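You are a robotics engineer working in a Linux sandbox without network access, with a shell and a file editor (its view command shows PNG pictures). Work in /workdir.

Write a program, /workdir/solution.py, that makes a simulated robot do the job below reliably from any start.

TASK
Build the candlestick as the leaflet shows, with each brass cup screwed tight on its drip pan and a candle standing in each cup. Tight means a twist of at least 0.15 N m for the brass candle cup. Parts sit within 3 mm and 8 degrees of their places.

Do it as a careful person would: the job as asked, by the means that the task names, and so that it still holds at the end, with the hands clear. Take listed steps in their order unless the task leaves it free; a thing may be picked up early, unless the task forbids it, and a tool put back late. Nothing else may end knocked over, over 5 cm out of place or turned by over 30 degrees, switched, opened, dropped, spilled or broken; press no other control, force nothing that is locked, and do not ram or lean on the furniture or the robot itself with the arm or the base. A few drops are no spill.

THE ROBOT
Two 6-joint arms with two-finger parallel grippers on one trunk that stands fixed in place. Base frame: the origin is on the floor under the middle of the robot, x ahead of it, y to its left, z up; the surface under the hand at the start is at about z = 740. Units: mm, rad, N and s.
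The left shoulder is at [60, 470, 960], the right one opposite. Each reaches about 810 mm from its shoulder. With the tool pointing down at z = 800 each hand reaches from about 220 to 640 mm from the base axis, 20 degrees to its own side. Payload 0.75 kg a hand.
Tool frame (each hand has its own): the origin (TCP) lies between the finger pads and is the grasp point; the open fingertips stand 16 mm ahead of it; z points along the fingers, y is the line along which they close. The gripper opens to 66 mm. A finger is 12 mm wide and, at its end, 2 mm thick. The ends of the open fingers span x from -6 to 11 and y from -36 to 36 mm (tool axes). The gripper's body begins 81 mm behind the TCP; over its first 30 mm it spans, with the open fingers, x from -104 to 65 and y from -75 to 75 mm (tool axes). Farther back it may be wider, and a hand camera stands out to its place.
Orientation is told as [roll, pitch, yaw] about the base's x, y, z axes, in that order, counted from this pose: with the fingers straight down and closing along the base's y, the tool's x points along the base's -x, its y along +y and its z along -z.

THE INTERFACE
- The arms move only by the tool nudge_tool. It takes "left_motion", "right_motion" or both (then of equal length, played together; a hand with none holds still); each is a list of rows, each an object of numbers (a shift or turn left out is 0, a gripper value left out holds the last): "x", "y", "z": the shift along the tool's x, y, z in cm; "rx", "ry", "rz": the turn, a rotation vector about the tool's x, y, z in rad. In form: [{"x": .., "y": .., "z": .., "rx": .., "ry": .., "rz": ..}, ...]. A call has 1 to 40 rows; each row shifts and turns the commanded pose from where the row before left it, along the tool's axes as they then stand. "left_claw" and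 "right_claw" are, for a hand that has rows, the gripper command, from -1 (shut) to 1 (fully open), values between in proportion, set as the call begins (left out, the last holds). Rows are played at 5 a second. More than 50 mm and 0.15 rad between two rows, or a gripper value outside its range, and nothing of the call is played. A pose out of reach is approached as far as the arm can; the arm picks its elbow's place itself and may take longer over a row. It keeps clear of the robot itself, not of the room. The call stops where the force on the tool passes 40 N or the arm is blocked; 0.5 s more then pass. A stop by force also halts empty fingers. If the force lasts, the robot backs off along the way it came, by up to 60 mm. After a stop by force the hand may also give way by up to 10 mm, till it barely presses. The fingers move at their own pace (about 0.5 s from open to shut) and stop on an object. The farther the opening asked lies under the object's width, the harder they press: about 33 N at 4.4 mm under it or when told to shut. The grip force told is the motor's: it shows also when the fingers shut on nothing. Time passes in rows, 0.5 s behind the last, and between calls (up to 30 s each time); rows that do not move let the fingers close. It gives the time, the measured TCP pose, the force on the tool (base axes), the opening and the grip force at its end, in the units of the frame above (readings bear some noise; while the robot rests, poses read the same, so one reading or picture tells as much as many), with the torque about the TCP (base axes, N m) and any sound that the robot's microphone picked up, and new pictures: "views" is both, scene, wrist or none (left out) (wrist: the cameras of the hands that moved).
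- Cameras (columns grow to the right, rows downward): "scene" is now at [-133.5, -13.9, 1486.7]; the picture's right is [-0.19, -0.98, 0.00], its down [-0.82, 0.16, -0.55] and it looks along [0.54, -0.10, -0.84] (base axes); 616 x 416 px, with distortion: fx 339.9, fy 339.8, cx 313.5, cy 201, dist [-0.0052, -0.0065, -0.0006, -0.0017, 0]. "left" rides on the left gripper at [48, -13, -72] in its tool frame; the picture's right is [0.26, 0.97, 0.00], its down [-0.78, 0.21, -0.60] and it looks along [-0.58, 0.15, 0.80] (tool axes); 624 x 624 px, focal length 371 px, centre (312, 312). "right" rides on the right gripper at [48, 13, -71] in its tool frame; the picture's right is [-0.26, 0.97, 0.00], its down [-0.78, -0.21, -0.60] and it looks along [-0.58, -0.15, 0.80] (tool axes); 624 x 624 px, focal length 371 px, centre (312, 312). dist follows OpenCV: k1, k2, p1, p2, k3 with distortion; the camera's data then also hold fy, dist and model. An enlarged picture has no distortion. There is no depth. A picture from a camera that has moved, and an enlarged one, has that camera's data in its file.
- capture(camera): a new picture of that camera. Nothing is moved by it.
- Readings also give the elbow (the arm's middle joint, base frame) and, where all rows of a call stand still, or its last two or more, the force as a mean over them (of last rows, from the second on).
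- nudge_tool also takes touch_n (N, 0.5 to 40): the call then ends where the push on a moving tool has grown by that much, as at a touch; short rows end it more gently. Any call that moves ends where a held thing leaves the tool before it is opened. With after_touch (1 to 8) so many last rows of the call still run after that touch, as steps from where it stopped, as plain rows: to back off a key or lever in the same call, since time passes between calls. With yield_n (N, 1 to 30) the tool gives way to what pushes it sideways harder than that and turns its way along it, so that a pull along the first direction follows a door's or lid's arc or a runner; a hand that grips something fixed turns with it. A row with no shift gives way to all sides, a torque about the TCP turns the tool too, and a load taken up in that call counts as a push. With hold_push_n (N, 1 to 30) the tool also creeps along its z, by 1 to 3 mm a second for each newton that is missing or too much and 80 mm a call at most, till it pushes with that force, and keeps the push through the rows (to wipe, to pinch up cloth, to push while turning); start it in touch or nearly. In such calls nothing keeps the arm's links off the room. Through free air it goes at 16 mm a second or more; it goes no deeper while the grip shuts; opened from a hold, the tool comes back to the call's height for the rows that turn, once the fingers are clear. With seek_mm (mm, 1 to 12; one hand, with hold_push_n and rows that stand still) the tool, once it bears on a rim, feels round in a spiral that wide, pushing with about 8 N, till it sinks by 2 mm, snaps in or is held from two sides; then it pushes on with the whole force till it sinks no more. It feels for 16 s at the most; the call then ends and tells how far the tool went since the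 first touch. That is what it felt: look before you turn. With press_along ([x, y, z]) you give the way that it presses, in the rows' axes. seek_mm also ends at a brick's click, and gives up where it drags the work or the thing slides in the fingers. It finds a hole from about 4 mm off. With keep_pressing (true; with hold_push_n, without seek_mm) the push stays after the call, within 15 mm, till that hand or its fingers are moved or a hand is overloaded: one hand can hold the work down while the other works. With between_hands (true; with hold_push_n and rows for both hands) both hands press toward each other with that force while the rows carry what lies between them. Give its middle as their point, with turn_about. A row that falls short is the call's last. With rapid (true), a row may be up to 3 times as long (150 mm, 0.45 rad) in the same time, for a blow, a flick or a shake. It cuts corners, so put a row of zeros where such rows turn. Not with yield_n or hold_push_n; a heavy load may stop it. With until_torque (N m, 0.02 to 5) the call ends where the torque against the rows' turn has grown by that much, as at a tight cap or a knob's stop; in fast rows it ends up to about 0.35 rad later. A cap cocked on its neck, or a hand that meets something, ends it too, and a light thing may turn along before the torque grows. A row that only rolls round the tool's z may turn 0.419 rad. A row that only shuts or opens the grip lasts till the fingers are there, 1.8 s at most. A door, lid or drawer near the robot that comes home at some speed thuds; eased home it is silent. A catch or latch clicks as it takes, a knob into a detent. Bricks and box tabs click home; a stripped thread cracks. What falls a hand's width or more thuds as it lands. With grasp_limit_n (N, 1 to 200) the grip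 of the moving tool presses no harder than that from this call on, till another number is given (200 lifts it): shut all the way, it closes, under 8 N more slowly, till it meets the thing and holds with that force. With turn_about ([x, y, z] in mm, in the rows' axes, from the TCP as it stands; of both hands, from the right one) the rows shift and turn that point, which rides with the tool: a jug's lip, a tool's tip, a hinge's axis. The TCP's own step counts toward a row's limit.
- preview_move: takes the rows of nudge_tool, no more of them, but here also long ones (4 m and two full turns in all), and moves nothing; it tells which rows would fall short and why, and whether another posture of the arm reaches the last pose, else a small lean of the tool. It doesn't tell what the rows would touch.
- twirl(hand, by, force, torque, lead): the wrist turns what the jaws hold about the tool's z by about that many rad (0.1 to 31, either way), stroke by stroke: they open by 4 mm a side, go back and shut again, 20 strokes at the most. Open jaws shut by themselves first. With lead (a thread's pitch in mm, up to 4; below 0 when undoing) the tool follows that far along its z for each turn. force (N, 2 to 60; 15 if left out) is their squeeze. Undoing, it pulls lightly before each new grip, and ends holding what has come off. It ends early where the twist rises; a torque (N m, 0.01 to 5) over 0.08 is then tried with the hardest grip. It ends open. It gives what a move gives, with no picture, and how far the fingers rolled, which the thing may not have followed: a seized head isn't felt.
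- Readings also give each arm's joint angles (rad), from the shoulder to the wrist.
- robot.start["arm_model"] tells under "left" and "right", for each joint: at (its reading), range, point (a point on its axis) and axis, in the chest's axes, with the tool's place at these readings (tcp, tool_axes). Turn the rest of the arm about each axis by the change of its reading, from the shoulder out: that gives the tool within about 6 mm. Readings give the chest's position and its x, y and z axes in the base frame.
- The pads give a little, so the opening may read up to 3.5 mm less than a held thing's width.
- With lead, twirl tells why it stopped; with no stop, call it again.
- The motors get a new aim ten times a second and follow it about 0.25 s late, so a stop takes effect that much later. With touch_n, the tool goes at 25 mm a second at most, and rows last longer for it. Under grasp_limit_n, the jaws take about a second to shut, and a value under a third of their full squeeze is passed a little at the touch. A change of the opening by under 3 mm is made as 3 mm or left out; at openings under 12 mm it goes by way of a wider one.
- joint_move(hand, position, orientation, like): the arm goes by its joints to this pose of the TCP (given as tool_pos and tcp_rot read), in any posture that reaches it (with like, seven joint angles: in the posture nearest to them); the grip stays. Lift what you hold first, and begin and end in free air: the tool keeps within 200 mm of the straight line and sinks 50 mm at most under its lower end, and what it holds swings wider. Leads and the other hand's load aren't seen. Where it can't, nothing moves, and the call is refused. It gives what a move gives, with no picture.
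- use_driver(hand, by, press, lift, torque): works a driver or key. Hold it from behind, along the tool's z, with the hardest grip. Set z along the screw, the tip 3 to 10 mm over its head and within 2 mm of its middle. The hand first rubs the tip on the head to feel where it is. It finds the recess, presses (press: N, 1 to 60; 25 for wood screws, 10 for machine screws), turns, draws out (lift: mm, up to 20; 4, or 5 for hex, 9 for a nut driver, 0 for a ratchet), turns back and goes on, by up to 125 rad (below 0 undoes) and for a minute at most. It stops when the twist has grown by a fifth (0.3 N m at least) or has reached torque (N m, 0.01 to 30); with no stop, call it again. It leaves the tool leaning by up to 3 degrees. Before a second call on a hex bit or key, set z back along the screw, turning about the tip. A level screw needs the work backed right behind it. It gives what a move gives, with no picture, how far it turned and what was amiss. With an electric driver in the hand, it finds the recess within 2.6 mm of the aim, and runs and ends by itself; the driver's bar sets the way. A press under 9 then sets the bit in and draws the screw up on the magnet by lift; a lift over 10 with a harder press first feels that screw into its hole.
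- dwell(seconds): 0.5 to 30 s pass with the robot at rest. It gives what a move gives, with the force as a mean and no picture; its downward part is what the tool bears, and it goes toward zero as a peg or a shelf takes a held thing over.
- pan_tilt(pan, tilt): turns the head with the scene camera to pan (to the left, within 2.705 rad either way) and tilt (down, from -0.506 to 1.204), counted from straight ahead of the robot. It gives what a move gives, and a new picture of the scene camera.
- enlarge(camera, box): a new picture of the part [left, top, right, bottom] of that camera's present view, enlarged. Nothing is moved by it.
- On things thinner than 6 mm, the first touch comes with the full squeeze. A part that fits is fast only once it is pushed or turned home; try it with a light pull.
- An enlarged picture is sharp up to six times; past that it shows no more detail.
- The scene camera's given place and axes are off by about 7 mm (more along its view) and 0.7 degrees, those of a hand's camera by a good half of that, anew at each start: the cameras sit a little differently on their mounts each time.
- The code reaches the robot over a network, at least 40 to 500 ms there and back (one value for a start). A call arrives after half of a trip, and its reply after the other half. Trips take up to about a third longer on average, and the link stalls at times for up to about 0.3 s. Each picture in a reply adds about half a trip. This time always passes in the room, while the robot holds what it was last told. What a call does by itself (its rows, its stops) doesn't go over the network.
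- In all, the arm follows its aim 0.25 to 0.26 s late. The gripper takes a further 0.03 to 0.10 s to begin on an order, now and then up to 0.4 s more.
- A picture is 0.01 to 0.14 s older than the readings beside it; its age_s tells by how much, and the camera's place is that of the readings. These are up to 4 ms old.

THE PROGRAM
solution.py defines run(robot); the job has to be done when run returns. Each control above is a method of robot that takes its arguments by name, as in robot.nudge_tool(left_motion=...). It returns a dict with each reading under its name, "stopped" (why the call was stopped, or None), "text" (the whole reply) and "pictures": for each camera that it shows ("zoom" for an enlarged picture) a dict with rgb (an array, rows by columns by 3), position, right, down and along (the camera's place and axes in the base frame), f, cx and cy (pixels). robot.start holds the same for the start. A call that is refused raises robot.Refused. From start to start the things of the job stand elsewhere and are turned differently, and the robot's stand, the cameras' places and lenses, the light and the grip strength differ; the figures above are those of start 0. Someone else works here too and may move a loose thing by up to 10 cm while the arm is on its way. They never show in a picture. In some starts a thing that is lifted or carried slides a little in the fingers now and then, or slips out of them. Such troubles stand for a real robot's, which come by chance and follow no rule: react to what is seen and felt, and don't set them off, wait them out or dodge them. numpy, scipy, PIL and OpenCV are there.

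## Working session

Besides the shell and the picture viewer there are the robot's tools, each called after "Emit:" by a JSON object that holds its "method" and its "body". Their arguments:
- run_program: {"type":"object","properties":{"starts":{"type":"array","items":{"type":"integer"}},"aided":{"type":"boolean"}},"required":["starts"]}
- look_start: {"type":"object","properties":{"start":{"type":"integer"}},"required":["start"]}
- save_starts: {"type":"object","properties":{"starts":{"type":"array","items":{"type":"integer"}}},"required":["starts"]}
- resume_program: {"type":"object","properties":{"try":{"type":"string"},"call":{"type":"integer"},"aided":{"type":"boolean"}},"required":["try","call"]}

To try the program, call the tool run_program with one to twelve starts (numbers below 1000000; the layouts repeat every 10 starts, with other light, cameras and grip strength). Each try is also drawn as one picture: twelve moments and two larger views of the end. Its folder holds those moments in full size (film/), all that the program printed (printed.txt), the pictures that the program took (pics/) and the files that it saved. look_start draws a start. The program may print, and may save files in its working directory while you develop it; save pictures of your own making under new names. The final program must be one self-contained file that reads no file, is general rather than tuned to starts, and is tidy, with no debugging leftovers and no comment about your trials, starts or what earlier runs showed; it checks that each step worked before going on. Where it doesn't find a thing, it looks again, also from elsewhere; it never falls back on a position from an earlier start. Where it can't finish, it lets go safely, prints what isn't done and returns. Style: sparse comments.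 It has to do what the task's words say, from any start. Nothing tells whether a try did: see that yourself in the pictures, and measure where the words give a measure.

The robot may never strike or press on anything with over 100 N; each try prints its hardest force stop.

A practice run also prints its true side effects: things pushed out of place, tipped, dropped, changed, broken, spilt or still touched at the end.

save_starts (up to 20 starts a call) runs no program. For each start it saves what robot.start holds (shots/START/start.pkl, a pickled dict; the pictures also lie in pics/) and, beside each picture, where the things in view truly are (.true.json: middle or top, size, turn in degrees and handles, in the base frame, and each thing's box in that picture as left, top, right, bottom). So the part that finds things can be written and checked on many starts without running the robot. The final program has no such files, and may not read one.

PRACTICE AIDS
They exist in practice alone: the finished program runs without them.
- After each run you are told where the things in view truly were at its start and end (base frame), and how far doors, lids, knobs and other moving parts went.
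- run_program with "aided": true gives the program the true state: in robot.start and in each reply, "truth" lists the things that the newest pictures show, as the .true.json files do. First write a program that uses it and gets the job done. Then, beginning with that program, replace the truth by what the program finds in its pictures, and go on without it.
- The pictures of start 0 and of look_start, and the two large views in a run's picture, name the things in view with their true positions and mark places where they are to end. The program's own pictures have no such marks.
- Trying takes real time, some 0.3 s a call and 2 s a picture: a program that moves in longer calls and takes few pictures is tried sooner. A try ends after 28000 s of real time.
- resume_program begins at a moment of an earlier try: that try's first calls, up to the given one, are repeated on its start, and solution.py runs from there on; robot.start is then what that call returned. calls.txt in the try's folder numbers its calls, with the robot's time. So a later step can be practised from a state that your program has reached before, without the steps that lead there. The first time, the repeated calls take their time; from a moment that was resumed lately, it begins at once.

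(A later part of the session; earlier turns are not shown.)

```bash
cd /workdir; cat dev/h_plan.py dev/i_eyes.py
```

```text
# ---------------------------------------------------------------- room around the gripper

# Boxes in the tool frame: x from, x to, half width (for the fingers: beyond their inner face), z from, z to, whether it widens backwards.
FINGERS = np.array([(-5, 5, 1.5, -40, 16, 1), (-31, 21, 32, -80, -40, 0)])
BODY = np.array([(-33, 30, 76, -106, -78, 0), (-108, -30, 28, -140, -95, 0), (26, 64, 30, -100, -64, 0), (-42, 42, 42, -245, -100, 0)])
PLATFORM_FRONT, PLATFORM_TOP = 160.0, 845.0
NOTHING = np.zeros((0, 4))


def box_gap(G, boxes, spheres):
    """For each tool frame, the least distance between the boxes and the spheres."""
    low, high = G[:, :3, 3].min(0) - (260, 260, 90), G[:, :3, 3].max(0) + (260, 260, 300)
    spheres = spheres[((spheres[:, :3] > low) & (spheres[:, :3] < high)).all(1)].astype(np.float32)
    if not len(spheres):
        return np.full(len(G), 99.0)
    G = G.astype(np.float32)
    x, y, z = (G[:, :3, :3].transpose(0, 2, 1) @ (spheres[:, :3].T - G[:, :3, 3:])).transpose(1, 0, 2)
    y, least = np.abs(y), np.float32(1e6)
    for x0, x1, half, z0, z1, widens in boxes.astype(np.float32):
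        level = np.clip(z, z0, z1)
        if widens:
            x0, x1, half = x0 - 0.346 * (z1 - level), x1 + 0.209 * (z1 - level), half + 0.407 * (z1 - level)
        least = np.minimum(least, ((x - np.clip(x, x0, x1)) ** 2 + np.maximum(y - half, 0) ** 2) * (1 - 0.14 * widens) + (z - level) ** 2)
    return (np.sqrt(least) - spheres[:, 3]).min(1).astype(float)


def room(hand, q, opening, spheres, between=NOTHING, load=NOTHING):
    """Least clearance at each posture; `between` may lie between the fingers, `load` rides in the tool frame."""
    G = hand.pose(q)
    boxes = np.vstack([FINGERS + (0, 0, opening / 2, 0, 0, 0), BODY])
    X = G[:, :3, :3] @ np.vstack([grid(b[:2], (-b[2], b[2]), b[3:5]) for b in boxes[1:]]).T + G[:, :3, 3:]
    gaps = [box_gap(G, boxes, spheres), box_gap(G, BODY, between), 1.5 * (X[:, 2].min(1) - TABLE),
            np.maximum(X[:, 0] - PLATFORM_FRONT, X[:, 2] - PLATFORM_TOP).min(1)]
    elbow, wrist, _ = links(hand.name, q + hand.linkage.bias[:6])
    tall = np.vstack([spheres, between])
    tall = tall[tall[:, 2] + tall[:, 3] > min(wrist[:, 2].min(), elbow[:, 2].min()) - 80]
    if len(tall):
        along, offset = (elbow - wrist)[:, None] / FORE, tall[:, :3] - wrist[:, None]
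        offset = offset - along * np.clip((offset * along).sum(2, keepdims=True), 0, FORE)
        gaps.append((np.linalg.norm(offset, axis=2) - tall[:, 3] - 45).min(1))
    if len(load):
        for_each = [np.c_[apply(T, load[:, :3]), load[:, 3]] for T in G]
        gaps.append([min(gap(L, spheres[np.abs(spheres[:, :3] - L[0, :3]).max(1) < 190]), (L[:, 2] - L[:, 3]).min() - TABLE + 8) for L in for_each])
    return np.min(gaps, 0)


def raised(hand, T, level):
    """The tool frame lifted to that height, and drawn in where the arm is too short."""
    T = shifted(T, UP * max(level - T[2, 3], 0))
    w = T[:3, 3] - WRIST * T[:3, 2] - SHOULDER[hand.name]
    excess = norm(w[:2]) - np.sqrt(max(592 ** 2 - w[2] ** 2, 1e4))
    return shifted(T, -max(excess, 0) * unit(w * (1, 1, 0))) if T[2, 3] <= level + 1 else T


def route(hand, goal, opening, spheres, load=NOTHING):
    """The lowest joint path to the goal that keeps clear of the spheres."""
    start, end, best = hand.T, hand.solve(goal), (-1e9, None)
    for level in (0, 835, 865, 900, 940, 990, 1050, 1110):
        if 0 < level < min(start[2, 3], goal[2, 3]) + 5:
            continue
        up = hand.line(start, raised(hand, start, level)) if level else [hand.q]
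        down = hand.line(goal, raised(hand, goal, level))[::-1] if level else [end]
        path = np.vstack([hand.q, up, np.linspace(up[-1], down[0], int(np.abs(up[-1] - down[0]).max() / 0.035) + 2), down, end])
        X = hand.pose(path)[:, :3, 3]
        gaps = room(hand, path, opening, spheres, load=load)
        needed = np.minimum.reduce([np.full(len(X), 20.0), gaps[0] - 2 + 0.25 * np.linalg.norm(X - X[0], axis=1),
                                    gaps[-1] - 2 + 0.25 * np.linalg.norm(X - X[-1], axis=1)])
        spare = min((gaps - needed).min(), 200 * (leeway(path).min() - min(leeway(path[[0, -1]]).min(), 0) + 0.06))
        if spare >= 0:
            return path
        best = max(best, (spare, path), key=lambda b: b[0])
    if best[0] < -9:
        raise Trouble("no free way for the %s hand" % hand.name)
    return best[1]


class Ground:
    """Where the table is bare, and spheres over whatever else stands on it, from the scene camera's view."""
    STEP = 14.0

    def __init__(self, view, colours, bodies):
        covered = view.silhouette(bodies)
        bare = cv2.morphologyEx(colours.bare.astype(np.uint8), cv2.MORPH_OPEN, np.ones((3, 3), np.uint8))
        _, labels, sizes, _ = cv2.connectedComponentsWithStats(bare, connectivity=4)
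        self.top = np.zeros_like(bare)
        cv2.fillConvexPoly(self.top, cv2.convexHull(cv2.findNonZero(np.uint8(labels == 1 + sizes[1:, 4].argmax()))), 1)
        near = cv2.dilate(covered, np.ones((7, 7), np.uint8)) | cv2.dilate(covered, np.ones((41, 41), np.uint8)) & ~colours.coloured
        inner = cv2.erode(self.top, np.ones((13, 13), np.uint8)) > 0
        clutter = (near == 0) & (bare == 0) & (inner | colours.coloured & (colours.light > 0.6))
        clutter = cv2.morphologyEx(np.uint8(clutter), cv2.MORPH_OPEN, np.ones((5, 5), np.uint8))
        self.clutter = cv2.morphologyEx(clutter, cv2.MORPH_CLOSE, np.ones((9, 9), np.uint8))
        self.view = View(self.top[..., None], view.f, *view.c, view.T)
        self.cells = np.stack(np.meshgrid(*[np.arange(a, b, self.STEP) for a, b in BENCH.T], [TABLE], indexing="ij"), -1)[:, :, 0]
        self.refresh(view.T)

    def marked(self, mask, X):
        uv = np.clip(np.round(self.view.project(X)).astype(int), 0, (self.view.w - 1, self.view.h - 1))
        return mask[uv[..., 1], uv[..., 0]] > 0

    def refresh(self, camera):
        self.view.T = camera
        above = self.cells[:, :, None] + UP * np.array([2, 8, 14, 21, 28, 35])[:, None]
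        height = 7 * np.cumprod(self.marked(self.clutter, above), 2).sum(2)
        self.spheres = balls(self.cells[height > 0] + UP * (height[height > 0, None] - 7), 7)

    def carries(self, X, radius):
        rim = X[..., None, :] * (1, 1, 0) + ring(radius, TABLE, 12)
        return (self.marked(self.top, rim) & on_bench(rim)).all(-1)


# ---------------------------------------------------------------- grasps

Grasp = namedtuple("Grasp", "G height width opening")


class Grasps:
    """Tool frames in the part's own frame; grasps of one family differ only by a turn that leaves the part the same."""

    def __init__(self, kind, spins, leans, heights, ahead, width, margin, roll=0.0):
        self.width, self.opening = width, min(width + margin, 66)
        table = grid(spins, sorted({s * lean for lean in leans for s in (1, -1)}), heights)
        R = turns(2, np.radians(table[:, 0])) @ turns(1, np.radians(table[:, 1])) @ DOWNWARD @ rot_z(roll)
        G = frames(UP * table[:, 2:] - ahead * R[..., 2], R)
        clear = box_gap(G, BODY, kind.spheres) > 5
        self.G, self.table = G[clear], table[clear]

    def __getitem__(self, i):
        return Grasp(self.G[i], self.table[i, 2], self.width, self.opening)

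    @lru_cache(None)
    def families(self, symmetry):
        keys = np.c_[self.table[:, 0] % (360 / symmetry) if symmetry else 0 * self.table[:, 0], self.table[:, 1:]]
        return np.unique(keys, axis=0, return_inverse=True)[1].ravel()


@lru_cache(None)
def grasp_sets(kind, rest):
    """The usual grasps, then those for far or cramped places."""
    height, ahead, width, spins = kind.grip
    if kind is FOOT:
        return [Grasps(kind, spins, (20, 28, 36, 44, 50), (60, 75, 90), ahead, width, 26)]
    if rest == UPRIGHT:
        fine = np.arange(0, 360, 7.5) if len(spins) > 8 else np.add.outer(spins, (-7, 0, 7)).ravel()
        heights = (height, height + {CANDLE: 8, CUP: 4, SPACER: 5}.get(kind, 0))
        return [Grasps(kind, spins, (0, 10, 20, 28, 36, 44, 50, 56), [height], ahead, width, 17),
                Grasps(kind, fine, (0, 6, 12, 18, 24, 29) + tuple(range(33, 61, 3)), set(heights), ahead, width, 10)]
    if rest == UPSIDE_DOWN:
        return [Grasps(kind, spins, (124, 130, 136), [kind.height / 2], ahead, width, 17)]
    spins, ahead = spins if kind.symmetry == 2 else ROUND, max(ahead, 19.8 - kind.side)
    sets = [Grasps(kind, spins, (44, 50, 56, 62, 75, 90, 105, 120), [height], ahead, width, 17),
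            Grasps(kind, spins, range(48, 140, 6), (0.7 * height, height, 1.17 * height), ahead, width, 9)]
    if kind in (CUP, SPACER):
        sets.append(Grasps(kind, range(0, 360, 6), [90], [kind.height / 2], ahead, kind.height, 12, np.pi / 2))
    return sets


def rate(hand, G, grasp, spheres, hover, between=NOTHING, wanted=True, lenience=0.0):
    """Cost of working at each tool frame, coming from `hover` away; infinite where it can't be done."""
    cost = np.full(len(G), np.inf)
    tilt = np.arccos(np.clip(-G[:, 2, 2], -1, 1))
    index = np.flatnonzero(wanted & (tilt < 1.1 + lenience) & (np.abs(G[:, 2, 1]) < 0.2 + 0.05 * lenience))
    G, tilt = G[index], tilt[index]
    q, above = hand.solve(G), hand.solve(frames(G[:, :3, 3] + np.broadcast_to(hover, (len(cost), 3))[index], G[:, :3, :3]))
    spare = np.minimum(leeway(q), leeway(above)) + 0.012 * lenience
    ok = (spare > 0) & (np.abs(q - above).max(1) < 0.8 + lenience)
    if ok.any():
        gaps = room(hand, np.vstack([q[ok], above[ok]]), grasp.opening, spheres, between).reshape(2, -1).min(0) + 2 * lenience
        glance = np.arccos(np.clip(0.58 * G[ok, 2, 0] - 0.8 * G[ok, 2, 2], -1, 1))
        cost[index[ok]] = np.where(gaps > min(0.26 * (grasp.opening - grasp.width), 4.5), (tilt[ok] / 0.7) ** 2 + 0.04 / (spare[ok] + 0.03)
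                                   + 2 * np.maximum(glance - 0.65, 0) ** 2 + (10 / np.maximum(gaps, 2)) ** 1.5, np.inf)
    return cost


def best_pair(first, second, families):
    """The cheapest two grasps of one family: their cost and their indices."""
    least = np.full(families.max() + 1, np.inf)
    np.minimum.at(least, families, second)
    i = (first + least[families]).argmin()
    return first[i] + least[families[i]], i, np.where(families == families[i], second, np.inf).argmin()

# ---------------------------------------------------------------- keeping track of the parts

class Eyes:
    """Holds the belief about the parts and feeds it from the cameras."""

    def __init__(self, robot):
        self.robot, self.belief = robot, Belief()
        self.hands = [Hand(robot, self.belief, name) for name in HANDS]
        self.parts = [Part(self.belief, kind) for kind in KINDS for _ in range(kind.count)]
        self.foot = self.parts[0]
        self.scene = self.ground = None
        self.missed, self.doubtful = [], False

    def of_kind(self, kind):
        return [p for p in self.parts if p.kind is kind]

    def lost(self):
        return [p for p in self.parts if not p.known and p.kind.grip]

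    def lose(self, part, how):
        part.known = False
        self.missed.append((part.kind, part.T))
        raise Trouble("the %s %s" % (part.kind.name, how))

    def obstacles(self, *but):
        return np.vstack([self.ground.spheres] + [p.spheres for p in self.parts if p.known and p not in but])

    def bodies(self, viewer, *but):
        camera = inv(viewer.T)
        bodies = [(p.kind.shape, camera @ p.T) for p in self.parts if p.known and p not in but]
        for hand in self.hands:
            if viewer is hand.camera:
                bodies += [(blades(hand.width), camera @ hand.T), (roots(hand.width), camera @ hand.T)]
        return [(shape, T) for shape, T in bodies if shape.stuff == BLACK or apply(T, shape.middle)[2] > 10]

    def overview(self):
        """The whole work area, stitched from enlarged pictures of the scene camera."""
        if self.scene is None:
            self.wide = View.of(self.robot.pan_tilt(pan=0.0, tilt=0.88)["pictures"]["scene"])
            self.scene = Node(self.belief, None, self.wide.T, variances(8, 8, 14, 0.014, 0.014, 0.014))
        wide, pics = self.wide, []
        for near, far in ((BENCH[0, 0] - 15, 470), (440, BENCH[1, 0] + 50)):
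            uv = wide.project([(x, y, TABLE) for x in (near, far) for y in BENCH[:, 1]])
            low, high = np.maximum(uv.min(0), 0), np.minimum(uv.max(0), (wide.w, wide.h))
            edges = np.linspace(low[0], high[0], 4)
            for left, right in zip(edges, edges[1:]):
                box = [max(int(left) - 3, 0), int(low[1]), min(int(right) + 3, wide.w), int(high[1])]
                pics.append(self.robot.enlarge(camera="scene", box=box)["pictures"]["zoom"])
        view = View.stitched(pics, 1100)
        view.T = self.scene.T
        return view

    def map_ground(self, view, colours):
        leaflet = self.parts[-1]
        self.wide.T = self.scene.T
        leaflet.lay(leaflet_in(self.wide), 10, 0.02)
        self.measure(view, self.scene, leaflet, least=0.3)
        self.ground = Ground(view, colours, self.bodies(self.scene))

    def picture(self, hand):
        pic = hand.reply.get("pictures", {}).pop(hand.name, None) or self.robot.capture(camera=hand.name)["pictures"][hand.name]
        view = View.of(pic)
        view.T = hand.camera.T
        return view

    def adopt(self, view, viewer, anyhow=False, region=BENCH, colours=None):
        """Looks in the picture for the parts whose place is not known, resting as usual or anyhow."""
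        lost = self.lost() + [p for p in self.of_kind(RACK) if not (p.known or anyhow)]
        wanted = {p.kind: (sum(o.kind is p.kind for o in lost), rests_of(p.kind, anyhow)) for p in lost}
        fingers = [b for b in self.bodies(viewer) if b[0].stuff == BLACK]
        phantoms = [(kind, T) for kind, T in self.missed if sum(k is kind and norm((F - T)[:3, 3]) < 8 for k, F in self.missed) == 2]
        known = [(p.kind, p.T) for p in self.parts if p.known and (self.foot.known or not p.mounted)]
        for sighting in detect(view, wanted, known + phantoms, fingers, region, colours) if lost else ():
            part = next(p for p in self.of_kind(sighting.kind) if not p.known)
            part.lay(sighting.T, 40, 0.3)
            part.turn_known = False
            self.belief.fuse(viewer, part, sighting.fit, model_noise(view, part.kind.shape, sighting.fit.T))
        view.T = viewer.T

    def blur(self, view, shape, T, S):
        """How far off in pixels the outline may be, as a whole and at its ends."""
        sight = T[:3, :3].T @ apply(T, shape.middle)
        J = (np.eye(3) - np.outer(unit(sight), unit(sight))) @ np.c_[np.eye(3), np.cross(np.eye(3), shape.middle).T]
        ends = shape.radius * np.sqrt(np.trace(S[3:, 3:]) + unit(sight) @ S[:3, :3] @ unit(sight) / norm(sight) ** 2)
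        return np.sqrt(np.linalg.eigvalsh(J @ S @ J.T)[-1]) * view.f / norm(sight), ends * view.f / norm(sight)

    def measure(self, view, viewer, part, doubt=None, least=0.5):
        """Fits the part where it is expected, give or take `doubt`; tells the fit, and believes a good one."""
        shape = part.kind.shape
        T, _, S = self.belief.between(viewer, part)
        hiding = overlapping(view, shape, T, self.bodies(viewer, part))
        noise, extra = model_noise(view, shape, T), np.zeros((6, 6)) if doubt is None else doubt
        starts = [T]
        if part.kind.symmetry == 4 and not part.turn_known and part.parent is None and view.f > 1.6 * norm(T[:3, 3]):
            starts, extra = [T @ frame(R=rot_z(a)) for a in (0, 0.26, -0.26, 0.52, -0.52, 0.78)], extra + variances(0, 0, 0, 0, 0, 0.2)
        whole, ends = self.blur(view, shape, T, S + extra)
        reach = float(np.clip(3 + ends, 4, 9))
        fits = [fit_edges(view, [(shape, np.eye(4))], start, np.linalg.inv(S + extra + noise), hiding,
                          min(3 * whole, 70) if whole > 1.7 else 0, (reach, 0.7 * reach, 3, 2)) for start in starts]
        fit = max(fits, key=lambda f: f.share)
        if fit.share >= least and fit.count >= 18:
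            part.loosen(extra)
            fit.believed = self.belief.fuse(viewer, part, fit, noise, 40)
            part.turn_known |= len(starts) > 1 and fit.believed
        view.T = viewer.T
        return fit

    def in_view(self, view, farthest):
        camera, seen = inv(view.T), []
        for p in self.parts:
            P = apply(camera, p.middle)
            if p.known and p.kind is not LEAFLET and P[2] > 20 and norm(P) < farthest + p.kind.shape.radius:
                if view.inside(view.pixel(P), -0.5 * p.kind.shape.radius * view.f / P[2]):
                    seen.append((norm(P) - p.kind.shape.radius, p))
        return [p for _, p in sorted(seen, key=lambda s: s[0])]

    def orient(self, view, viewer):
        """Puts the camera right by all loose parts at once, while its own place is too vague for single fits."""
        parts = [p for p in self.in_view(view, 520) if p.parent is None]
        if not parts:
            return
        anchor = min(parts, key=lambda p: norm(view.project(p.middle) - view.c))
        T, _, S = self.belief.between(viewer, anchor)
        whole, _ = self.blur(view, anchor.kind.shape, T, S)
        if whole > 7 and len(parts) > 2:
            group = [(p.kind.shape, inv(anchor.T) @ p.T) for p in parts]
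            fingers = [b for b in self.bodies(viewer) if b[0].stuff == BLACK]
            fit = max((fit_edges(view, group, frame(R=rot_z(roll)) @ T, np.linalg.inv(S + variances(2, 2, 2, 0.01, 0.01, 0.01)), fingers,
                                 min(3 * whole, 75), (14, 10, 7, 5, 4, 3)) for roll in (0, -0.05, 0.05)), key=lambda f: f.count)
            if fit.share > 0.25:
                self.belief.fuse(viewer, anchor, fit, variances(2, 2, 2, 0.008, 0.008, 0.008))
                view.T = viewer.T

    def look(self, hand, *sought):
        """Updates what the hand's camera sees; true if all the sought parts are found."""
        view = self.picture(hand)
        self.orient(view, hand.camera)
        others = [p for p in self.in_view(view, 380) if p not in sought and p is not hand.held][:7]
        fits = {p: self.measure(view, hand.camera, p, least=0.5 if p in sought else 0.6) for p in list(sought) + others}
        for part in sought:
            for shift, turn in ((2, 0.06), (6, 0.2)):
                if not fits[part].believed or fits[part].share < 0.7:
                    lean = turn if part.parent else 0.003
                    doubt = in_own_axes(part.local, (shift, shift, shift if part.parent else 0.2, lean, lean, turn))
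                    again = self.measure(view, hand.camera, part, doubt, max(0.55, fits[part].share + 0.1))
                    fits[part] = again if again.believed else fits[part]
        self.view, self.fits = view, fits
        return all(fits[p].believed for p in sought)

    def check_fingers(self, hand, view):
        """Finds where the camera sits on the hand from the fingers' outline."""
        T = inv(hand.camera.local)
        fit = max((fit_edges(view, [(blades(hand.width), np.eye(4))], shifted(T, (0, 0, dz)), spread(8, 8, 8, 0.005, 0.005, 0.005),
                             [(roots(hand.width), shifted(T, (0, 0, dz)))], 40, (16, 10, 6, 4, 3, 2)) for dz in (-10, -3, 4, 11)),
                  key=lambda f: f.share)
        good = fit.share > 0.75 and self.belief.fuse(hand.camera, hand.tool, fit, variances(0.2, 0.2, 0.3, 0.002, 0.002, 0.002))
        view.T = hand.camera.T
        return good
```

```bash
cd /workdir; cat dev/j_skills.py
```

```text
# ---------------------------------------------------------------- picking up, setting down, fitting on

class Slot:
    """A place on the candlestick: on which part, where on it, and how far above it a part first meets its guide."""

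    def __init__(self, kind, carrier, local, entry):
        self.kind, self.carrier, self.local, self.entry, self.part, self.done = kind, carrier, local, entry, None, False

    def planned(self, site):
        return site if self.carrier is None else self.carrier.planned(site) @ self.local

    @property
    def T(self):
        return self.carrier.part.T @ self.local

    def seated(self):
        error = inv(self.local) @ self.part.local
        return abs(error[2, 3]) < 3 and norm(error[:2, 3]) < 4 and error[2, 2] > np.cos(0.13)


PAN_FLOOR, CUP_FLOOR = 3.0, 11.9
STROKE, TIGHT = 2.7, 0.3
PLAY = {BALL: (0.4, 0.4, 0.3, 0.01, 0.01, 0.06), SPACER: (0.4, 0.4, 0.4, 0.015, 0.015, 0.06),
        LONG: (0.4, 0.4, 0.4, 0.015, 0.015, 0.06), SHORT: (0.4, 0.4, 0.5, 0.015, 0.015, 0.06),
        PAN: (0.5, 0.5, 0.3, 0.015, 0.015, 0.003), CUP: (0.3, 0.3, 0.5, 0.01, 0.01, 0.003), CANDLE: (1, 1, 1.5, 0.03, 0.03, 0.003)}


def make_slots():
    """The leaflet's places in its order, the foot first."""
    slots, z = [Slot(FOOT, None, np.eye(4), 0)], POST_BASE
    for kind, thickness, turn in ((BALL, 40, 0), (LONG, LONG.hub, 0), (SPACER, 34, 0), (SHORT, SHORT.hub, np.pi / 2)):
        slots.append(Slot(kind, slots[0], frame(UP * z, rot_z(turn)), POST_TOP - z))
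        z += thickness
    studs = [(arm, (s * arm.kind.reach, 0, arm.kind.seat), arm.kind.stud) for arm in (slots[2], slots[4]) for s in (1, -1)]
    studs.append((slots[4], (0, 0, SHORT.hub), POST_TOP - z))
    cups = [Slot(CUP, arm, frame(at + UP * PAN_FLOOR), length - PAN_FLOOR) for arm, at, length in studs]
    return (slots + [Slot(PAN, arm, frame(at), length) for arm, at, length in studs] + cups
            + [Slot(CANDLE, cup, frame(UP * CUP_FLOOR), CUP.height - CUP_FLOOR) for cup in cups])


def hover_over(kind, G, T):
    """Where the open fingers wait before they go down round a part, from the grasp."""
    if kind is FOOT:
        return -42 * G[..., :3, 2] * (1, 1, 0) / np.linalg.norm(G[..., :2, 2], axis=-1, keepdims=True) + 14 * UP
    top = (spheres_at(kind, T) @ (0, 0, 1, 1)).max()
    return UP * np.maximum(top + 32 - G[..., 2, 3], 42)[..., None]


class Skills(Eyes):
    def __init__(self, robot):
        super().__init__(robot)
        self.slots = make_slots()
        self.slots[0].part = self.foot
        self.parked = set()

    def parking(self, hand):
        side = np.sign(SHOULDER[hand.name][1])
        return frame((280, side * 500, 1060), rot_z(side * 0.13) @ DOWNWARD)

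    def park(self, hand):
        if hand.name not in self.parked:
            self.travel(hand, self.parking(hand), alone=False)
            self.parked.add(hand.name)

    def travel(self, hand, goal, opening=None, look=False, alone=True):
        for other in self.hands if alone else ():
            if other is not hand:
                self.park(other)
        self.parked.discard(hand.name)
        load = spheres_at(hand.held.kind, hand.held.local) if hand.held else NOTHING
        path = route(hand, goal, hand.width if hand.held else max(hand.width, opening or 0), self.obstacles(hand.held), load)
        hand.follow(path, 0.8 if hand.held else 1.0, opening, look)

    def pick(self, hand, part, grasp):
        """Takes the part and lifts it; false if it turns out to lie otherwise than planned."""
        planned = part.T
        hover = hover_over(part.kind, planned @ grasp.G, planned)
        self.travel(hand, shifted(planned @ grasp.G, hover), grasp.opening, look=True)
        if not self.look(hand, part):
            self.lose(part, "is not where it was")
        change, G = untwist(inv(planned) @ part.T), part.T @ grasp.G
        if norm(change[:3]) > 8 or norm(change[3:]) > 0.17 or rate(hand, G[None], grasp, self.obstacles(part), hover, lenience=1) > 99:
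            return False
        if norm((hand.T[:3, 3] - hover - G[:3, 3])[:2]) > 4:
            hand.go(shifted(G, 0.8 * hover))
        held_at = apply(inv(grasp.G), UP * grasp.height)
        if grasp.opening < grasp.width + 13:
            hand.go(shifted(G, 0.55 * hover))
            hand.sink(held_at, apply(G, held_at) + 0.4 * hover, 4.5, 0.9)
        else:
            hand.go(shifted(G, 9 * UP))
        hand.sink(held_at, apply(G, held_at), 4.5, 0.9)
        if not -4 < hand.grip(0) - grasp.width < 2.5:
            hand.grip(grasp.opening)
            part.loosen(in_own_axes(part.T, (4, 4, 0, 0, 0, 0.1 * bool(part.kind.symmetry))))
            part.turn_known = False
            raise Trouble("the fingers did not shut on the %s" % part.kind.name)
        local, hand.origin = inv(hand.T) @ part.T, part.T
        local[1, 3] -= apply(local, UP * grasp.height)[1]
        part.put(hand.tool, local, in_own_axes(local, (1.0, 0.3, 1.0, 0.012, 0.035, 0.03)))
        hand.held, hand.grasp, hand.unloaded = part, grasp, hand.trim.copy()
        if part.kind is not FOOT:
            hand.go(shifted(hand.T, 30 * UP))
        return True

    def feel_hold(self, hand):
        part = hand.held
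        if hand.width < hand.grasp.width - 6:
            part.put(None, part.T, np.zeros((6, 6)))
            hand.held, hand.trim = None, hand.unloaded
            self.lose(part, "slipped out of the fingers")

    def check_hold(self, hand, *sought):
        self.feel_hold(hand)
        hand.held.loosen(in_own_axes(hand.held.local, (0.3, 0.05, 0.3, 0.003, 0.015, 0.003)))
        return self.look(hand, hand.held, *sought)

    def let_go(self, hand, opening=None):
        part, T = hand.held, hand.held.T
        hand.grip(opening or hand.grasp.opening - 1)
        hand.held, hand.trim = None, hand.unloaded
        return part, T

    def set_down(self, hand, goal):
        part = hand.held
        self.travel(hand, shifted(goal @ inv(part.local), 24 * UP), look=True)
        self.check_hold(hand)
        G = goal @ inv(part.local)
        hand.go(shifted(G, 8 * UP))
        hand.sink(np.zeros(3), G[:3, 3] - 1.0 * UP, give=4)
        self.leave(hand)

    def leave(self, hand):
        """Opens the fingers on a part that stands on the table, and sees that it does."""
        part, T = self.let_go(hand)
        G = hand.T
        part.lay(rested(part.kind, T), 1.5, 0.04)
        hand.go(shifted(G, hover_over(part.kind, G, part.T)), look=True)
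        if not self.look(hand, part):
            self.lose(part, "did not stay where it was put")

    def retreat(self, hand):
        """Lifts the hand, and what it holds, clear of whatever is right under it."""
        low = hand.held.spheres if hand.held else balls([hand.T[:3, 3]], 16)
        below = self.around(hand.held.T if hand.held else hand.T, hand.held)[1]
        lift = (below @ (0, 0, 1, 1)).max(initial=TABLE + 20) + 15 - (low @ (0, 0, 1, -1)).min()
        if lift > 0:
            hand.go(raised(hand, hand.T, hand.T[2, 3] + lift))

    def around(self, T, *but):
        """The obstacles apart from those on the axis of T, and those on it."""
        spheres = self.obstacles(*but)
        on_axis = np.linalg.norm(spheres[:, :2] - T[:2, 3], axis=1) < 23
        return spheres[~on_axis], spheres[on_axis]

    def shake(self, how=1.0):
        """Allows for what a touch may have done to the candlestick."""
        self.foot.loosen(variances(0.4, 0.4, 0, 0, 0, 0.008) * how ** 2)
        for slot in self.slots[1:]:
            if slot.part is not None and slot.kind is not CUP:
                sigmas = np.array(PLAY[slot.kind]) / 2
                sigmas[5] *= how if slot.kind.symmetry == 2 else 1
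                slot.part.loosen(variances(*sigmas))

    def line_up(self, hand, slot, spin):
        """Brings the held part just over its guide; gives the tool frame for each height of the part over its place."""
        part, carrier = hand.held, slot.carrier.part
        at = lambda lift: slot.T @ frame(UP * lift, spin) @ inv(part.local)
        over = at(slot.entry + 22)
        spheres, between = self.around(slot.T, part)
        for back in (34, 20, 0):
            aside = shifted(over, -back * unit(over[:3, 0] * (1, 1, 0)))
            q = hand.solve(aside[None])
            if leeway(q)[0] > 0.01 and room(hand, q, hand.width, spheres, between, spheres_at(part.kind, part.local))[0] > 8:
                break
        self.travel(hand, aside, look=True)
        self.check_hold(hand, carrier)
        if not any(fit.believed for p, fit in self.fits.items() if p.mounted or p is self.foot):
            self.doubtful = True
            raise Trouble("the candlestick is not where it was")
        if not self.fits[part].believed:
            raise Trouble("the %s is not seen in the fingers" % part.kind.name)
        hand.go(at(slot.entry + 21))
        hand.go(at(slot.entry + 12), look=True)
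        self.check_hold(hand, carrier)
        hand.sink(part.local[:3, 3], apply(slot.T, UP * (slot.entry + 2)), within=0.45)
        return at

    def height_over(self, part, slot):
        return apply(inv(slot.T), part.T[:3, 3])[2]

    def fit_on(self, hand, slot, spin):
        """Lowers the held part over its post or stud, or into its cup, and lets go."""
        part = hand.held
        for _ in range(4):
            at = self.line_up(hand, slot, spin)
            _, between = self.around(slot.T, part)
            lowest = next(lift for lift in np.arange(-2.0, 200, 2) if box_gap(at(lift)[None], BODY, between)[0] > 5)
            guided = max(slot.entry - (27 if slot.entry > 25 else 6), lowest)
            hand.sink(part.local[:3, 3], apply(slot.T, UP * guided), within=1.5)
            stuck = self.height_over(part, slot) > max(guided, 0) + 2.5
            if not stuck:
                hand.sink(part.local[:3, 3], apply(slot.T, UP * lowest), 14 if guided > 25 else 4, give=4)
                stuck = self.height_over(part, slot) > max(lowest, 0) + 3.5
            self.shake()
            if not stuck:
                break
            hand.go(at(slot.entry + 22))
        else:
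            raise Trouble("the %s would not go on" % part.kind.name)
        self.let_go(hand)
        self.mount(part, slot, spin)
        self.settle(hand, slot)

    def mount(self, part, slot, spin):
        part.put(slot.carrier.part, slot.local @ frame(R=spin), variances(*PLAY[part.kind]))
        part.known, part.mounted, slot.part = True, True, part

    def unmount(self, slot):
        part, slot.part, slot.done = slot.part, None, False
        part.put(None, part.T, np.zeros((6, 6)))
        part.mounted = False
        return part

    def settle(self, hand, slot):
        """Draws the open hand back and sees that the part sits in its place."""
        part, G = slot.part, hand.T
        top = max((s[2] + s[3] for s in self.around(slot.T)[1]))
        hand.go(shifted(G, 22 * UP), look=True)
        seen = self.look(hand, part) or self.fits[part].points < 30
        hand.go(raised(hand, G, max(top + 30, G[2, 3] + 30)))
        slot.done = seen and slot.seated()
        if not slot.done:
            raise Trouble("the %s does not sit in its place" % part.kind.name)

    def screw_on(self, hand, slot, spin):
        """Sets the cup on its stud and gives it the first turn without letting go."""
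        part = hand.held
        q = hand.solve(slot.T @ frame(UP * (slot.entry + 10), spin) @ inv(part.local))
        spin = rot_z(q[5] + STROKE) @ spin
        for _ in range(4):
            at = self.line_up(hand, slot, spin)
            hand.sink(part.local[:3, 3], apply(slot.T, UP * 3.5), 2.5, within=1.2, give=3)
            self.shake()
            hand.roll(STROKE - hand.q[5], 0.7, look=True)
            if self.check_hold(hand) and self.height_over(part, slot) < slot.entry - 3.3:
                break
            hand.roll(-STROKE - hand.q[5])
            hand.go(at(slot.entry + 22))
        else:
            raise Trouble("the cup would not go on its stud")
        self.let_go(hand, 36)
        self.mount(part, slot, np.eye(3))
        part.local = shifted(part.local, 3.5 * UP)
        self.tighten(hand, slot)

    def tighten(self, hand, slot):
        """Turns the cup stroke by stroke, with the open fingers round it, until the wrist feels it tight."""
        part, axis = slot.part, -hand.flange.local[:3, 3]
        for stroke in range(10):
            hand.roll(-STROKE - hand.q[5], look=True)
            self.shake()
            part.loosen(variances(0, 0, 0.8, 0, 0, 0))
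            self.look(hand, part)
            target = apply(part.T, UP * (CUP.grip[0] + CUP.grip[1]))
            if not -12 < (target - apply(hand.T, axis))[2] < 4:
                hand.go(shifted(hand.T, target + 4 * UP - apply(hand.T, axis)))
            hand.sink(axis, target, within=1.2)
            if not -3 < hand.grip(0) - CUP.grip[2] < 2:
                hand.grip(44)
                hand.go(shifted(hand.T, 45 * UP))
                self.lose(self.unmount(slot), "came off its stud")
            hand.roll(STROKE - hand.q[5], until_torque=0.17)
            twist_felt = hand.felt_twist()
            for _ in range(6 if hand.reply["stopped"] or twist_felt > 0.15 else 0):
                if twist_felt < TIGHT and hand.q[5] < STROKE + 0.1:
                    hand.roll(0.09, rest=2)
                    twist_felt = max(twist_felt, hand.felt_twist())
            hand.grip(36)
            if twist_felt > 0.85 * TIGHT:
                break
        else:
            raise Trouble("the cup does not come tight")
        self.shake(2.5)
        self.mount(part, slot, np.eye(3))
        self.settle(hand, slot)
```

```bash
cd /workdir; cat dev/k_plan.py
```

```text
# ---------------------------------------------------------------- choosing the next move

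class Move:
    """A part is taken with a grasp and set down at `goal`, or fitted into `slot`, turned by `goal`."""

    def __init__(self, cost, hand=None, part=None, grasp=None, goal=None, slot=None):
        self.cost, self.hand, self.part, self.grasp, self.goal, self.slot = cost, hand, part, grasp, goal, slot

    def __bool__(self):
        return bool(np.isfinite(self.cost))

    def __lt__(self, other):
        return self.cost < other.cost


NO_MOVE = Move(np.inf)


def flat_gaps(X, spheres):
    """Distance seen from above between points and spheres."""
    return np.linalg.norm(X[..., None, :2] - spheres[:, :2], axis=-1) - spheres[:, 3]


def reach_of(hand, X):
    return np.linalg.norm(np.asarray(X)[..., :2] - SHOULDER[hand.name][:2], axis=-1)


def placed(T, X):
    """The points X for each of the frames T."""
    return T[:, None, :3, 3] + np.atleast_2d(X)[:, :3] @ T[:, :3, :3].transpose(0, 2, 1)


class Planner(Skills):
    def __init__(self, robot):
        super().__init__(robot)
        self.site, self.reserved, self.unrest = None, {}, 0.0
        self.random = np.random.default_rng(0)

    def loose(self, *kinds):
        return [p for kind in kinds or (LONG, SHORT, CANDLE, BALL, SPACER, PAN, CUP) for p in self.of_kind(kind) if p.known and not p.mounted]

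    def pick_costs(self, hand, part, grasps, spheres=None):
        G = part.T @ grasps.G
        cost = rate(hand, G, grasps, self.obstacles(part) if spheres is None else spheres, hover_over(part.kind, G, part.T))
        return cost + self.unrest * self.random.random(len(cost))

    # -- where the candlestick is to stand

    def planned_spheres(self, site, kind):
        """The candlestick as it will be by the time that the last part of this kind is fetched."""
        last = max(i for i, slot in enumerate(self.slots) if slot.kind is kind) + (kind.count > 1)
        return np.vstack([spheres_at(slot.kind, slot.planned(site)) for slot in self.slots[:last]])

    def track_gap(self, kind, T, site):
        """By how much parts at the frames T keep out of the way of the foot and of the growing candlestick."""
        X, margin = placed(T, kind.spheres), kind.spheres[:, 3] + (26 if kind is CANDLE else 12)
        built = self.planned_spheres(site, kind)
        way = built[built[:, 2] - built[:, 3] < TABLE + kind.height + 45][::2]
        if not self.slots[0].done:
            way = np.vstack([way, balls(np.linspace(self.foot.T[:3, 3], site[:3, 3], 12), 64)])
        return (flat_gaps(X, way).min(2) - margin).min(1)

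    def way_gap(self, kind, T, site):
        """The same, with room for the hand that fetches them."""
        built = self.planned_spheres(site, kind)
        grip = apply(resting(kind, UPRIGHT), UP * (kind.grip[0] + kind.grip[1]))[2]
        access = np.where(built[:, 2] + built[:, 3] > grip + 62, 78, 30 + kind.grip[2] / 2)
        return np.minimum(self.track_gap(kind, T, site), (flat_gaps(placed(T, kind.shape.middle)[:, 0], built) - access).min(1))

    def screwers(self, site):
        """For each cup's place, the hands that can stand upright over it."""
        able = {}
        for slot in self.slots:
            if slot.kind is CUP:
                X = apply(slot.planned(site), UP * (slot.entry + 30.5 + 24))
                G = [frame(X, rot_z(heading(X - SHOULDER[hand.name])) @ DOWNWARD) for hand in self.hands]
                able[slot] = [hand for hand, T in zip(self.hands, G) if hand.solve(T)[2] > (0.25 if self.slots[0].done else 0.38)]
        return able

    def sites(self):
        """Places and turns for the foot from which every stud is within a hand's reach, the likeliest first."""
        cups = np.array([p.middle for p in self.loose(CUP)]).reshape(-1, 3)
        nearer = [(reach_of(hand, cups) < reach_of(other, cups) + 40).sum() for hand, other in (self.hands, self.hands[::-1])]
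        rated = []
        for x, y, turn in grid(range(300, 406, 15), range(-125, 151, 25), np.radians(range(-90, 90, 15))):
            site = frame((x, y, TABLE), rot_z(heading(self.foot.T[:3, 0]) + turn))
            studs = np.array([slot.planned(site)[:3, 3] for slot in self.slots if slot.kind is CUP])
            able = list(self.screwers(site).values())
            if all(able) and studs[:, 0].min() > 240 and self.ground.carries(site[:3, 3], 72):
                strain = sum((np.maximum(reach_of(hand, studs) - 560, 0) ** 2).sum() for hand in self.hands) / 120 ** 2
                handed = sum(max(able.count([hand]) - n, 0) for hand, n in zip(self.hands, nearer))
                blocking = sum(self.way_gap(p.kind, p.T[None], site)[0] < 0 for p in self.loose() if p.kind is not CUP)
                if gap(self.planned_spheres(site, CANDLE), self.obstacles(self.foot, *self.loose())) > 15:
                    rated.append((strain + 1.2 * handed + blocking + (wrap(turn, np.pi / 2) / 0.6) ** 2, site))
        kept = []
        for _, site in sorted(rated, key=lambda r: r[0]):
            if all(norm((site - K)[:2, 3]) > 40 or abs(wrap(heading(site[:3, 0]) - heading(K[:3, 0]), np.pi)) > 0.5 for K in kept):
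                kept.append(site)
        return kept

    def choose_site(self):
        """Takes the site for which the whole job comes out cheapest on paper."""
        best, hits = (np.inf, None), 0
        for site in self.sites()[:24]:
            if hits < 5 and self.drags(site, self.obstacles(self.foot, *self.loose())):
                cost = self.rehearse(site, min(best[0] + 12, 400))
                best, hits = min(best, (cost, site), key=lambda b: b[0]), hits + np.isfinite(cost)
        if best[1] is None:
            raise Trouble("no place is found for the foot from which the job can be done")
        self.site, self.reserved = best[1], {}

    def rehearse(self, site, budget=400.0, standing=False):
        """The cost of the rest of the job, with the moves made only on paper."""
        saved = [(thing, dict(vars(thing))) for thing in self.parts + self.slots + [self]]
        self.site, self.reserved, total, moved = site, {}, 0.0, []
        self.slots[0].done |= standing
        try:
            while not all(slot.done for slot in self.slots):
                move = self.plan()
                total += move.cost + 3
                moved.append(move.part)
                if total + 3 * sum(not slot.done for slot in self.slots[1:]) > budget or moved.count(move.part) > 5:
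                    return np.inf
                part, slot = move.part, move.slot
                if part is self.foot:
                    part.local, slot.done = site, True
                elif slot:
                    part.parent, part.local, part.mounted = slot.carrier.part, slot.local @ frame(R=move.goal), True
                    slot.part, slot.done = part, True
                else:
                    part.local = rested(part.kind, move.goal)
            return total
        finally:
            for thing, state in saved:
                vars(thing).update(state)

    def drag_way(self, site):
        start = self.foot.T
        goal = site @ frame(R=rot_z(np.pi / 2 * np.round(heading(site[:3, :3].T @ start[:3, 0]) / (np.pi / 2))))
        return np.array([blend(start, goal, s) for s in np.linspace(0, 1, 9)])

    def drags(self, site, spheres):
        """The ways of sliding the foot to the site, the best first."""
        grasps, way, moves = grasp_sets(FOOT, UPRIGHT)[0], self.drag_way(site), []
        for hand in self.hands:
            G = way[:, None] @ grasps.G
            q = hand.solve(G)
            spare = leeway(q).min(0)
            cost = np.where((spare > 0.02) & (np.abs(np.diff(q, axis=0)).max((0, 2)) < 0.45), 0.1 / (spare + 0.03), np.inf)
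            cost += (grasps.table[:, 2] / 60) ** 2 + self.unrest * self.random.random(len(cost))
            for step in (0, 8, 4, 2, 6):
                hover = hover_over(FOOT, G[step], way[step]) * (step in (0, 8))
                cost += 0.2 * rate(hand, G[step], grasps, spheres, hover, wanted=np.isfinite(cost))
            moves += [Move(cost[i], hand, self.foot, grasps[i], way, self.slots[0]) for i in np.flatnonzero(np.isfinite(cost))]
        return sorted(moves)

    # -- clearing the site, standing cups up, bringing parts nearer

    def hands_for(self, part):
        """The hands that may fit the part; a cup has to stand where its hand can take it upright."""
        if part.kind is not CUP:
            return self.hands
        able = [hands for slot, hands in self.screwers(self.site).items() if slot.part is None]
        cups = sorted(self.loose(CUP), key=lambda p: -p.middle[1])
        for hand, order in zip(self.hands, (cups, cups[::-1])):
            if order.index(part) < able.count([hand]):
                return [hand]
        return [hand for hand in self.hands if any(hand in hands for hands in able)] or self.hands

    def lack(self, part, T, hands, reach):
        """What is still to be done about a part at the frames T before it can be fitted."""
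        beyond = np.min([reach_of(hand, placed(T, part.kind.shape.middle)[:, 0]) for hand in hands], 0) - reach
        lack = np.maximum(3.0 * (self.way_gap(part.kind, T, self.site) < 0), np.where(beyond > 0, 3.5 + beyond / 100, 0))
        return np.where(T[:, 2, 2] < -0.7, 12.0, np.where(T[:, 2, 2] < 0.7, 8.0, lack))

    def spots(self, part, rest):
        """Free places on the table, and how crowded each is."""
        kind, spheres = part.kind, self.obstacles(part)
        kept_free = [S for p, (T, S) in self.reserved.items() if p is not part and norm(p.T - T) < 15]
        X = grid(np.arange(235, 680, 18), np.arange(-430, 440, 18), [TABLE])
        X = X[self.ground.carries(X, 34) & (cKDTree(spheres[:, :2]).query(X[:, :2])[0] > 38)
              & (np.min([reach_of(h, X) for h in self.hands], 0) > 230) & (np.linalg.norm((X - part.middle)[:, :2], axis=1) > 25 * (rest == rest_of(part.T) == UPRIGHT))]
        yaws = np.arange(0, np.pi, np.pi / 8) if kind.symmetry == 2 else np.arange(0, 2 * np.pi, np.pi / 4) if rest == LYING else [0]
        poses = np.array([resting(kind, rest, yaw=yaw) for yaw in yaws])
        X = X[::2 if len(yaws) > 1 else 1, None] * (1, 1, 0)
        T = frames(X + poses[:, :3, 3], poses[:, :3, :3]).reshape(-1, 4, 4)
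        S = kind.spheres[::3] if len(kind.spheres) > 12 else kind.spheres
        points, tall = placed(T, S), spheres[:, 2] + spheres[:, 3] > TABLE + 50
        gaps = np.min([cKDTree(spheres[m, :2]).query(points[..., :2])[0] - extra for m, extra in ((~tall, 10), (tall, 18))], 0) - S[:, 3]
        ok = (gaps.min(1) > (14 if kind.symmetry == 2 else 22)) & self.ground.carries(points, 14).all(1)
        for room_needed in kept_free:
            ok &= (flat_gaps(points, room_needed).min(2) - S[:, 3]).min(1) > 0
        return T[ok], 2.5 * np.exp(-gaps.min(1)[ok] / 30) + 0.6 * ~self.ground.carries(T[ok, :3, 3], 65)

    def relay(self, part, hands, reach, sets, forced=False):
        """The best move that leaves the part better placed on the table."""
        kind, rest_now, best = part.kind, rest_of(part.T), NO_MOVE
        picks = [(hand, grasps, self.pick_costs(hand, part, grasps)) for grasps in grasp_sets(kind, rest_now)[sets] for hand in self.hands]
        picks = [pick for pick in picks if np.isfinite(pick[2]).any()]
        spheres, now = self.obstacles(part), max(self.lack(part, part.T[None], hands, reach)[0], 7.0 * forced)
        for rest in {UPRIGHT: [UPRIGHT], LYING: [UPRIGHT, LYING], UPSIDE_DOWN: [LYING] * bool(kind.side)}[rest_now]:
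            if best or not picks:
                break
            T, crowding = self.spots(part, rest)
            lack = self.lack(part, T, hands, reach)
            worth = np.where((lack < now - 0.4) | (rest == LYING), lack + crowding, np.inf) + np.linalg.norm(T[:, :3, 3] - part.T[:3, 3], axis=1) / 500
            worth += np.maximum(np.min([reach_of(hand, T[:, :3, 3]) for hand in hands], 0) - 520, 0) / 100
            if rest == LYING:
                worth += 3 * (self.track_gap(kind, T, self.site) < 0)
            for hand, grasps, first in picks:
                families = grasps.families(2 * (kind.symmetry == 2))
                wanted = np.isin(families, families[first < first.min() + 1.5 + 3 * (len(families) < 700)])
                tried, hits = np.zeros((0, 4, 4)), 0
                for k in np.argsort(np.where(reach_of(hand, T[:, :3, 3]) < 730, worth, np.inf)):
                    if worth[k] + first.min() >= best.cost or hits > 5 or len(tried) > 90:
                        break
                    if (np.abs(tried - T[k]) * (60, 60, 60, 1)).max((1, 2), initial=0).min(initial=99) < 30:
                        continue
                    tried = np.concatenate([tried, T[k:k + 1]])
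                    G = T[k] @ grasps.G
                    cost, i, j = best_pair(first, rate(hand, G, grasps, spheres, hover_over(kind, G, T[k]), wanted=wanted), families)
                    if rest == LYING and np.isfinite(cost):
                        cost += self.erecting_cost(kind, T[k], spheres, hands)
                    if np.isfinite(cost):
                        best, hits = min(best, Move(cost + worth[k], hand, part, grasps[i], G[j] @ inv(grasps.G[i]))), hits + 1
        return best

    def erecting_cost(self, kind, T, spheres, hands):
        """How well a part that lies at T can be taken for standing it up."""
        grasps = grasp_sets(kind, LYING)[0]
        steep = np.abs(grasps.table[:, 1]) < 60
        return min(rate(h, T @ grasps.G, grasps, spheres, 45 * UP, wanted=steep).min() + 2 * (h not in hands) for h in self.hands)

    def shift(self, part, sets=slice(None)):
        return self.relay(part, self.hands_for(part), 570 if part.kind is CUP else 2000, sets, forced=True)

    def unblock(self, part, tries):
        """Moves a loose part that is in the way of one of the tries: (cost, hand, tool frames, opening)."""
        near, rated = [p for p in self.loose() if p is not part], []
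        for cost, hand, G, opening in tries:
            blockers = [p for p in near if room(hand, hand.solve(G), opening, p.spheres).min() < 4]
            rated.append((cost + 3 * len(blockers), blockers, G))
        tried = set()
        for _, blockers, G in sorted(rated, key=lambda r: r[0]):
            self.reserved[part] = part.T, balls(placed(G, [(0, 0, 0), (0, 0, -90), (-70, 0, -120), (0, 0, -170)]).reshape(-1, 3), 85)
            for blocker in blockers if not tried.intersection(blockers) else ():
                move = self.shift(blocker, slice(1)) or self.shift(blocker, slice(1, None))
                if move:
                    return move
                tried.add(blocker)
        self.reserved.pop(part, None)
        return NO_MOVE

    def free(self, part):
        """Moves a neighbour that keeps the hands from the part."""
        tries, fixed = [], self.obstacles(*self.loose())
        for extra, grasps in enumerate(grasp_sets(part.kind, rest_of(part.T))):
            for hand in self.hands:
                cost = self.pick_costs(hand, part, grasps, fixed)
                for i in np.argsort(cost)[:min(12, np.isfinite(cost).sum())]:
                    G = part.T @ grasps.G[i]
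                    tries.append((cost[i] + 2 * extra, hand, np.array([G, shifted(G, hover_over(part.kind, G, part.T))]), grasps.opening))
        return self.unblock(part, tries)

    def improve(self, wants, forced=False):
        """A move for the first of the wants (part, hands, reach) that can be met, by the plainest means."""
        for sets in (slice(1), slice(1, None), None):
            for part, hands, reach in wants:
                move = self.relay(part, hands, reach, sets, forced) if sets else self.free(part)
                if move:
                    return move
        return NO_MOVE

    def tidy(self):
        """A move towards a clear site with all cups upright, and then the foot's own move."""
        wants = [(p, self.hands_for(p), 570 if p.kind is CUP else 2000) for p in self.loose()]
        wants = [want for want in wants if self.lack(want[0], want[0].T[None], *want[1:])[0] > 0]
        move = self.improve(sorted(wants, key=lambda w: (w[0].kind is CUP) * (1000 * rest_of(w[0].T) + w[0].middle[0])))
        if move or any(self.track_gap(p.kind, p.T[None], self.site)[0] < -5 for p, _, _ in wants):
            return move
        return min(self.drags(self.site, self.obstacles(self.foot)), default=NO_MOVE) or self.unblock(self.foot, [
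            (m.cost, m.hand, m.goal[::2] @ m.grasp.G, m.grasp.opening) for m in self.drags(self.site, self.obstacles(self.foot, *self.loose()))[:12]])

    # -- building

    def place_costs(self, hand, slot, grasps, spheres, between):
        lift = {BALL: 36, LONG: 8}.get(slot.kind, 0)
        return rate(hand, slot.T @ frame(UP * lift) @ grasps.G, grasps, spheres, UP * (slot.entry + 24 - lift), between,
                    np.abs(grasps.table[:, 1]) < (1 if slot.kind is CUP else 46))

    def fitting(self, slots):
        """A move that fills one of these places, or that helps towards it."""
        kind, best, least, able = slots[0].kind, NO_MOVE, np.inf, []
        grasps, parts = grasp_sets(kind, UPRIGHT)[0], self.loose(kind)
        picks = [(hand, p, self.pick_costs(hand, p, grasps)) for p in parts if rest_of(p.T) == UPRIGHT for hand in self.hands_for(p)]
        for slot in slots:
            costs = {hand: self.place_costs(hand, slot, grasps, *self.around(slot.T)) for hand in self.hands}
            costs = {hand: cost for hand, cost in costs.items() if np.isfinite(cost).any()}
            able += list(costs)
            for hand, part, first in (pick for pick in picks if pick[0] in costs):
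                cost, i, j = best_pair(first, costs[hand], grasps.families(kind.symmetry))
                order = slot.T[2, 3] / 12 - reach_of(hand, slot.T[:3, 3]) / 40 + 10 * len(costs) * (kind is CUP) + 0.3 * (hand.name in self.parked)
                if cost + order < least:
                    on_axis = frame(hand.flange.local[:3, 3] * (1, 1, 0) * (kind is CUP))
                    best = Move(cost, hand, part, grasps[i]._replace(G=grasps.G[i] @ on_axis), (grasps.G[j] @ inv(grasps.G[i]))[:3, :3], slot)
                    least = cost + order
        if best:
            return best
        wants = [(p, [hand for hand in self.hands_for(p) if hand in able], 540) for p in parts]
        wants = [want for want in wants if want[1]]
        return self.improve(wants) or self.improve(wants, forced=True) or self.clear_slot(slots, grasps)

    def clear_slot(self, slots, grasps):
        """Moves a loose part that keeps the hands from the candlestick."""
        tries = []
        for slot in slots:
            for hand in self.hands:
                cost = self.place_costs(hand, slot, grasps, *self.around(slot.T, *self.loose()))
                tries += [(cost[i], hand, slot.T @ grasps.G[i:i + 1], grasps.opening) for i in np.argsort(cost)[:min(8, np.isfinite(cost).sum())]]
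        return self.unblock(self.foot, tries)

    def plan(self):
        open_slots = [slot for slot in self.slots if not slot.done]
        return self.tidy() if open_slots[0].kind is FOOT else self.fitting([slot for slot in open_slots if slot.kind is open_slots[0].kind])
```

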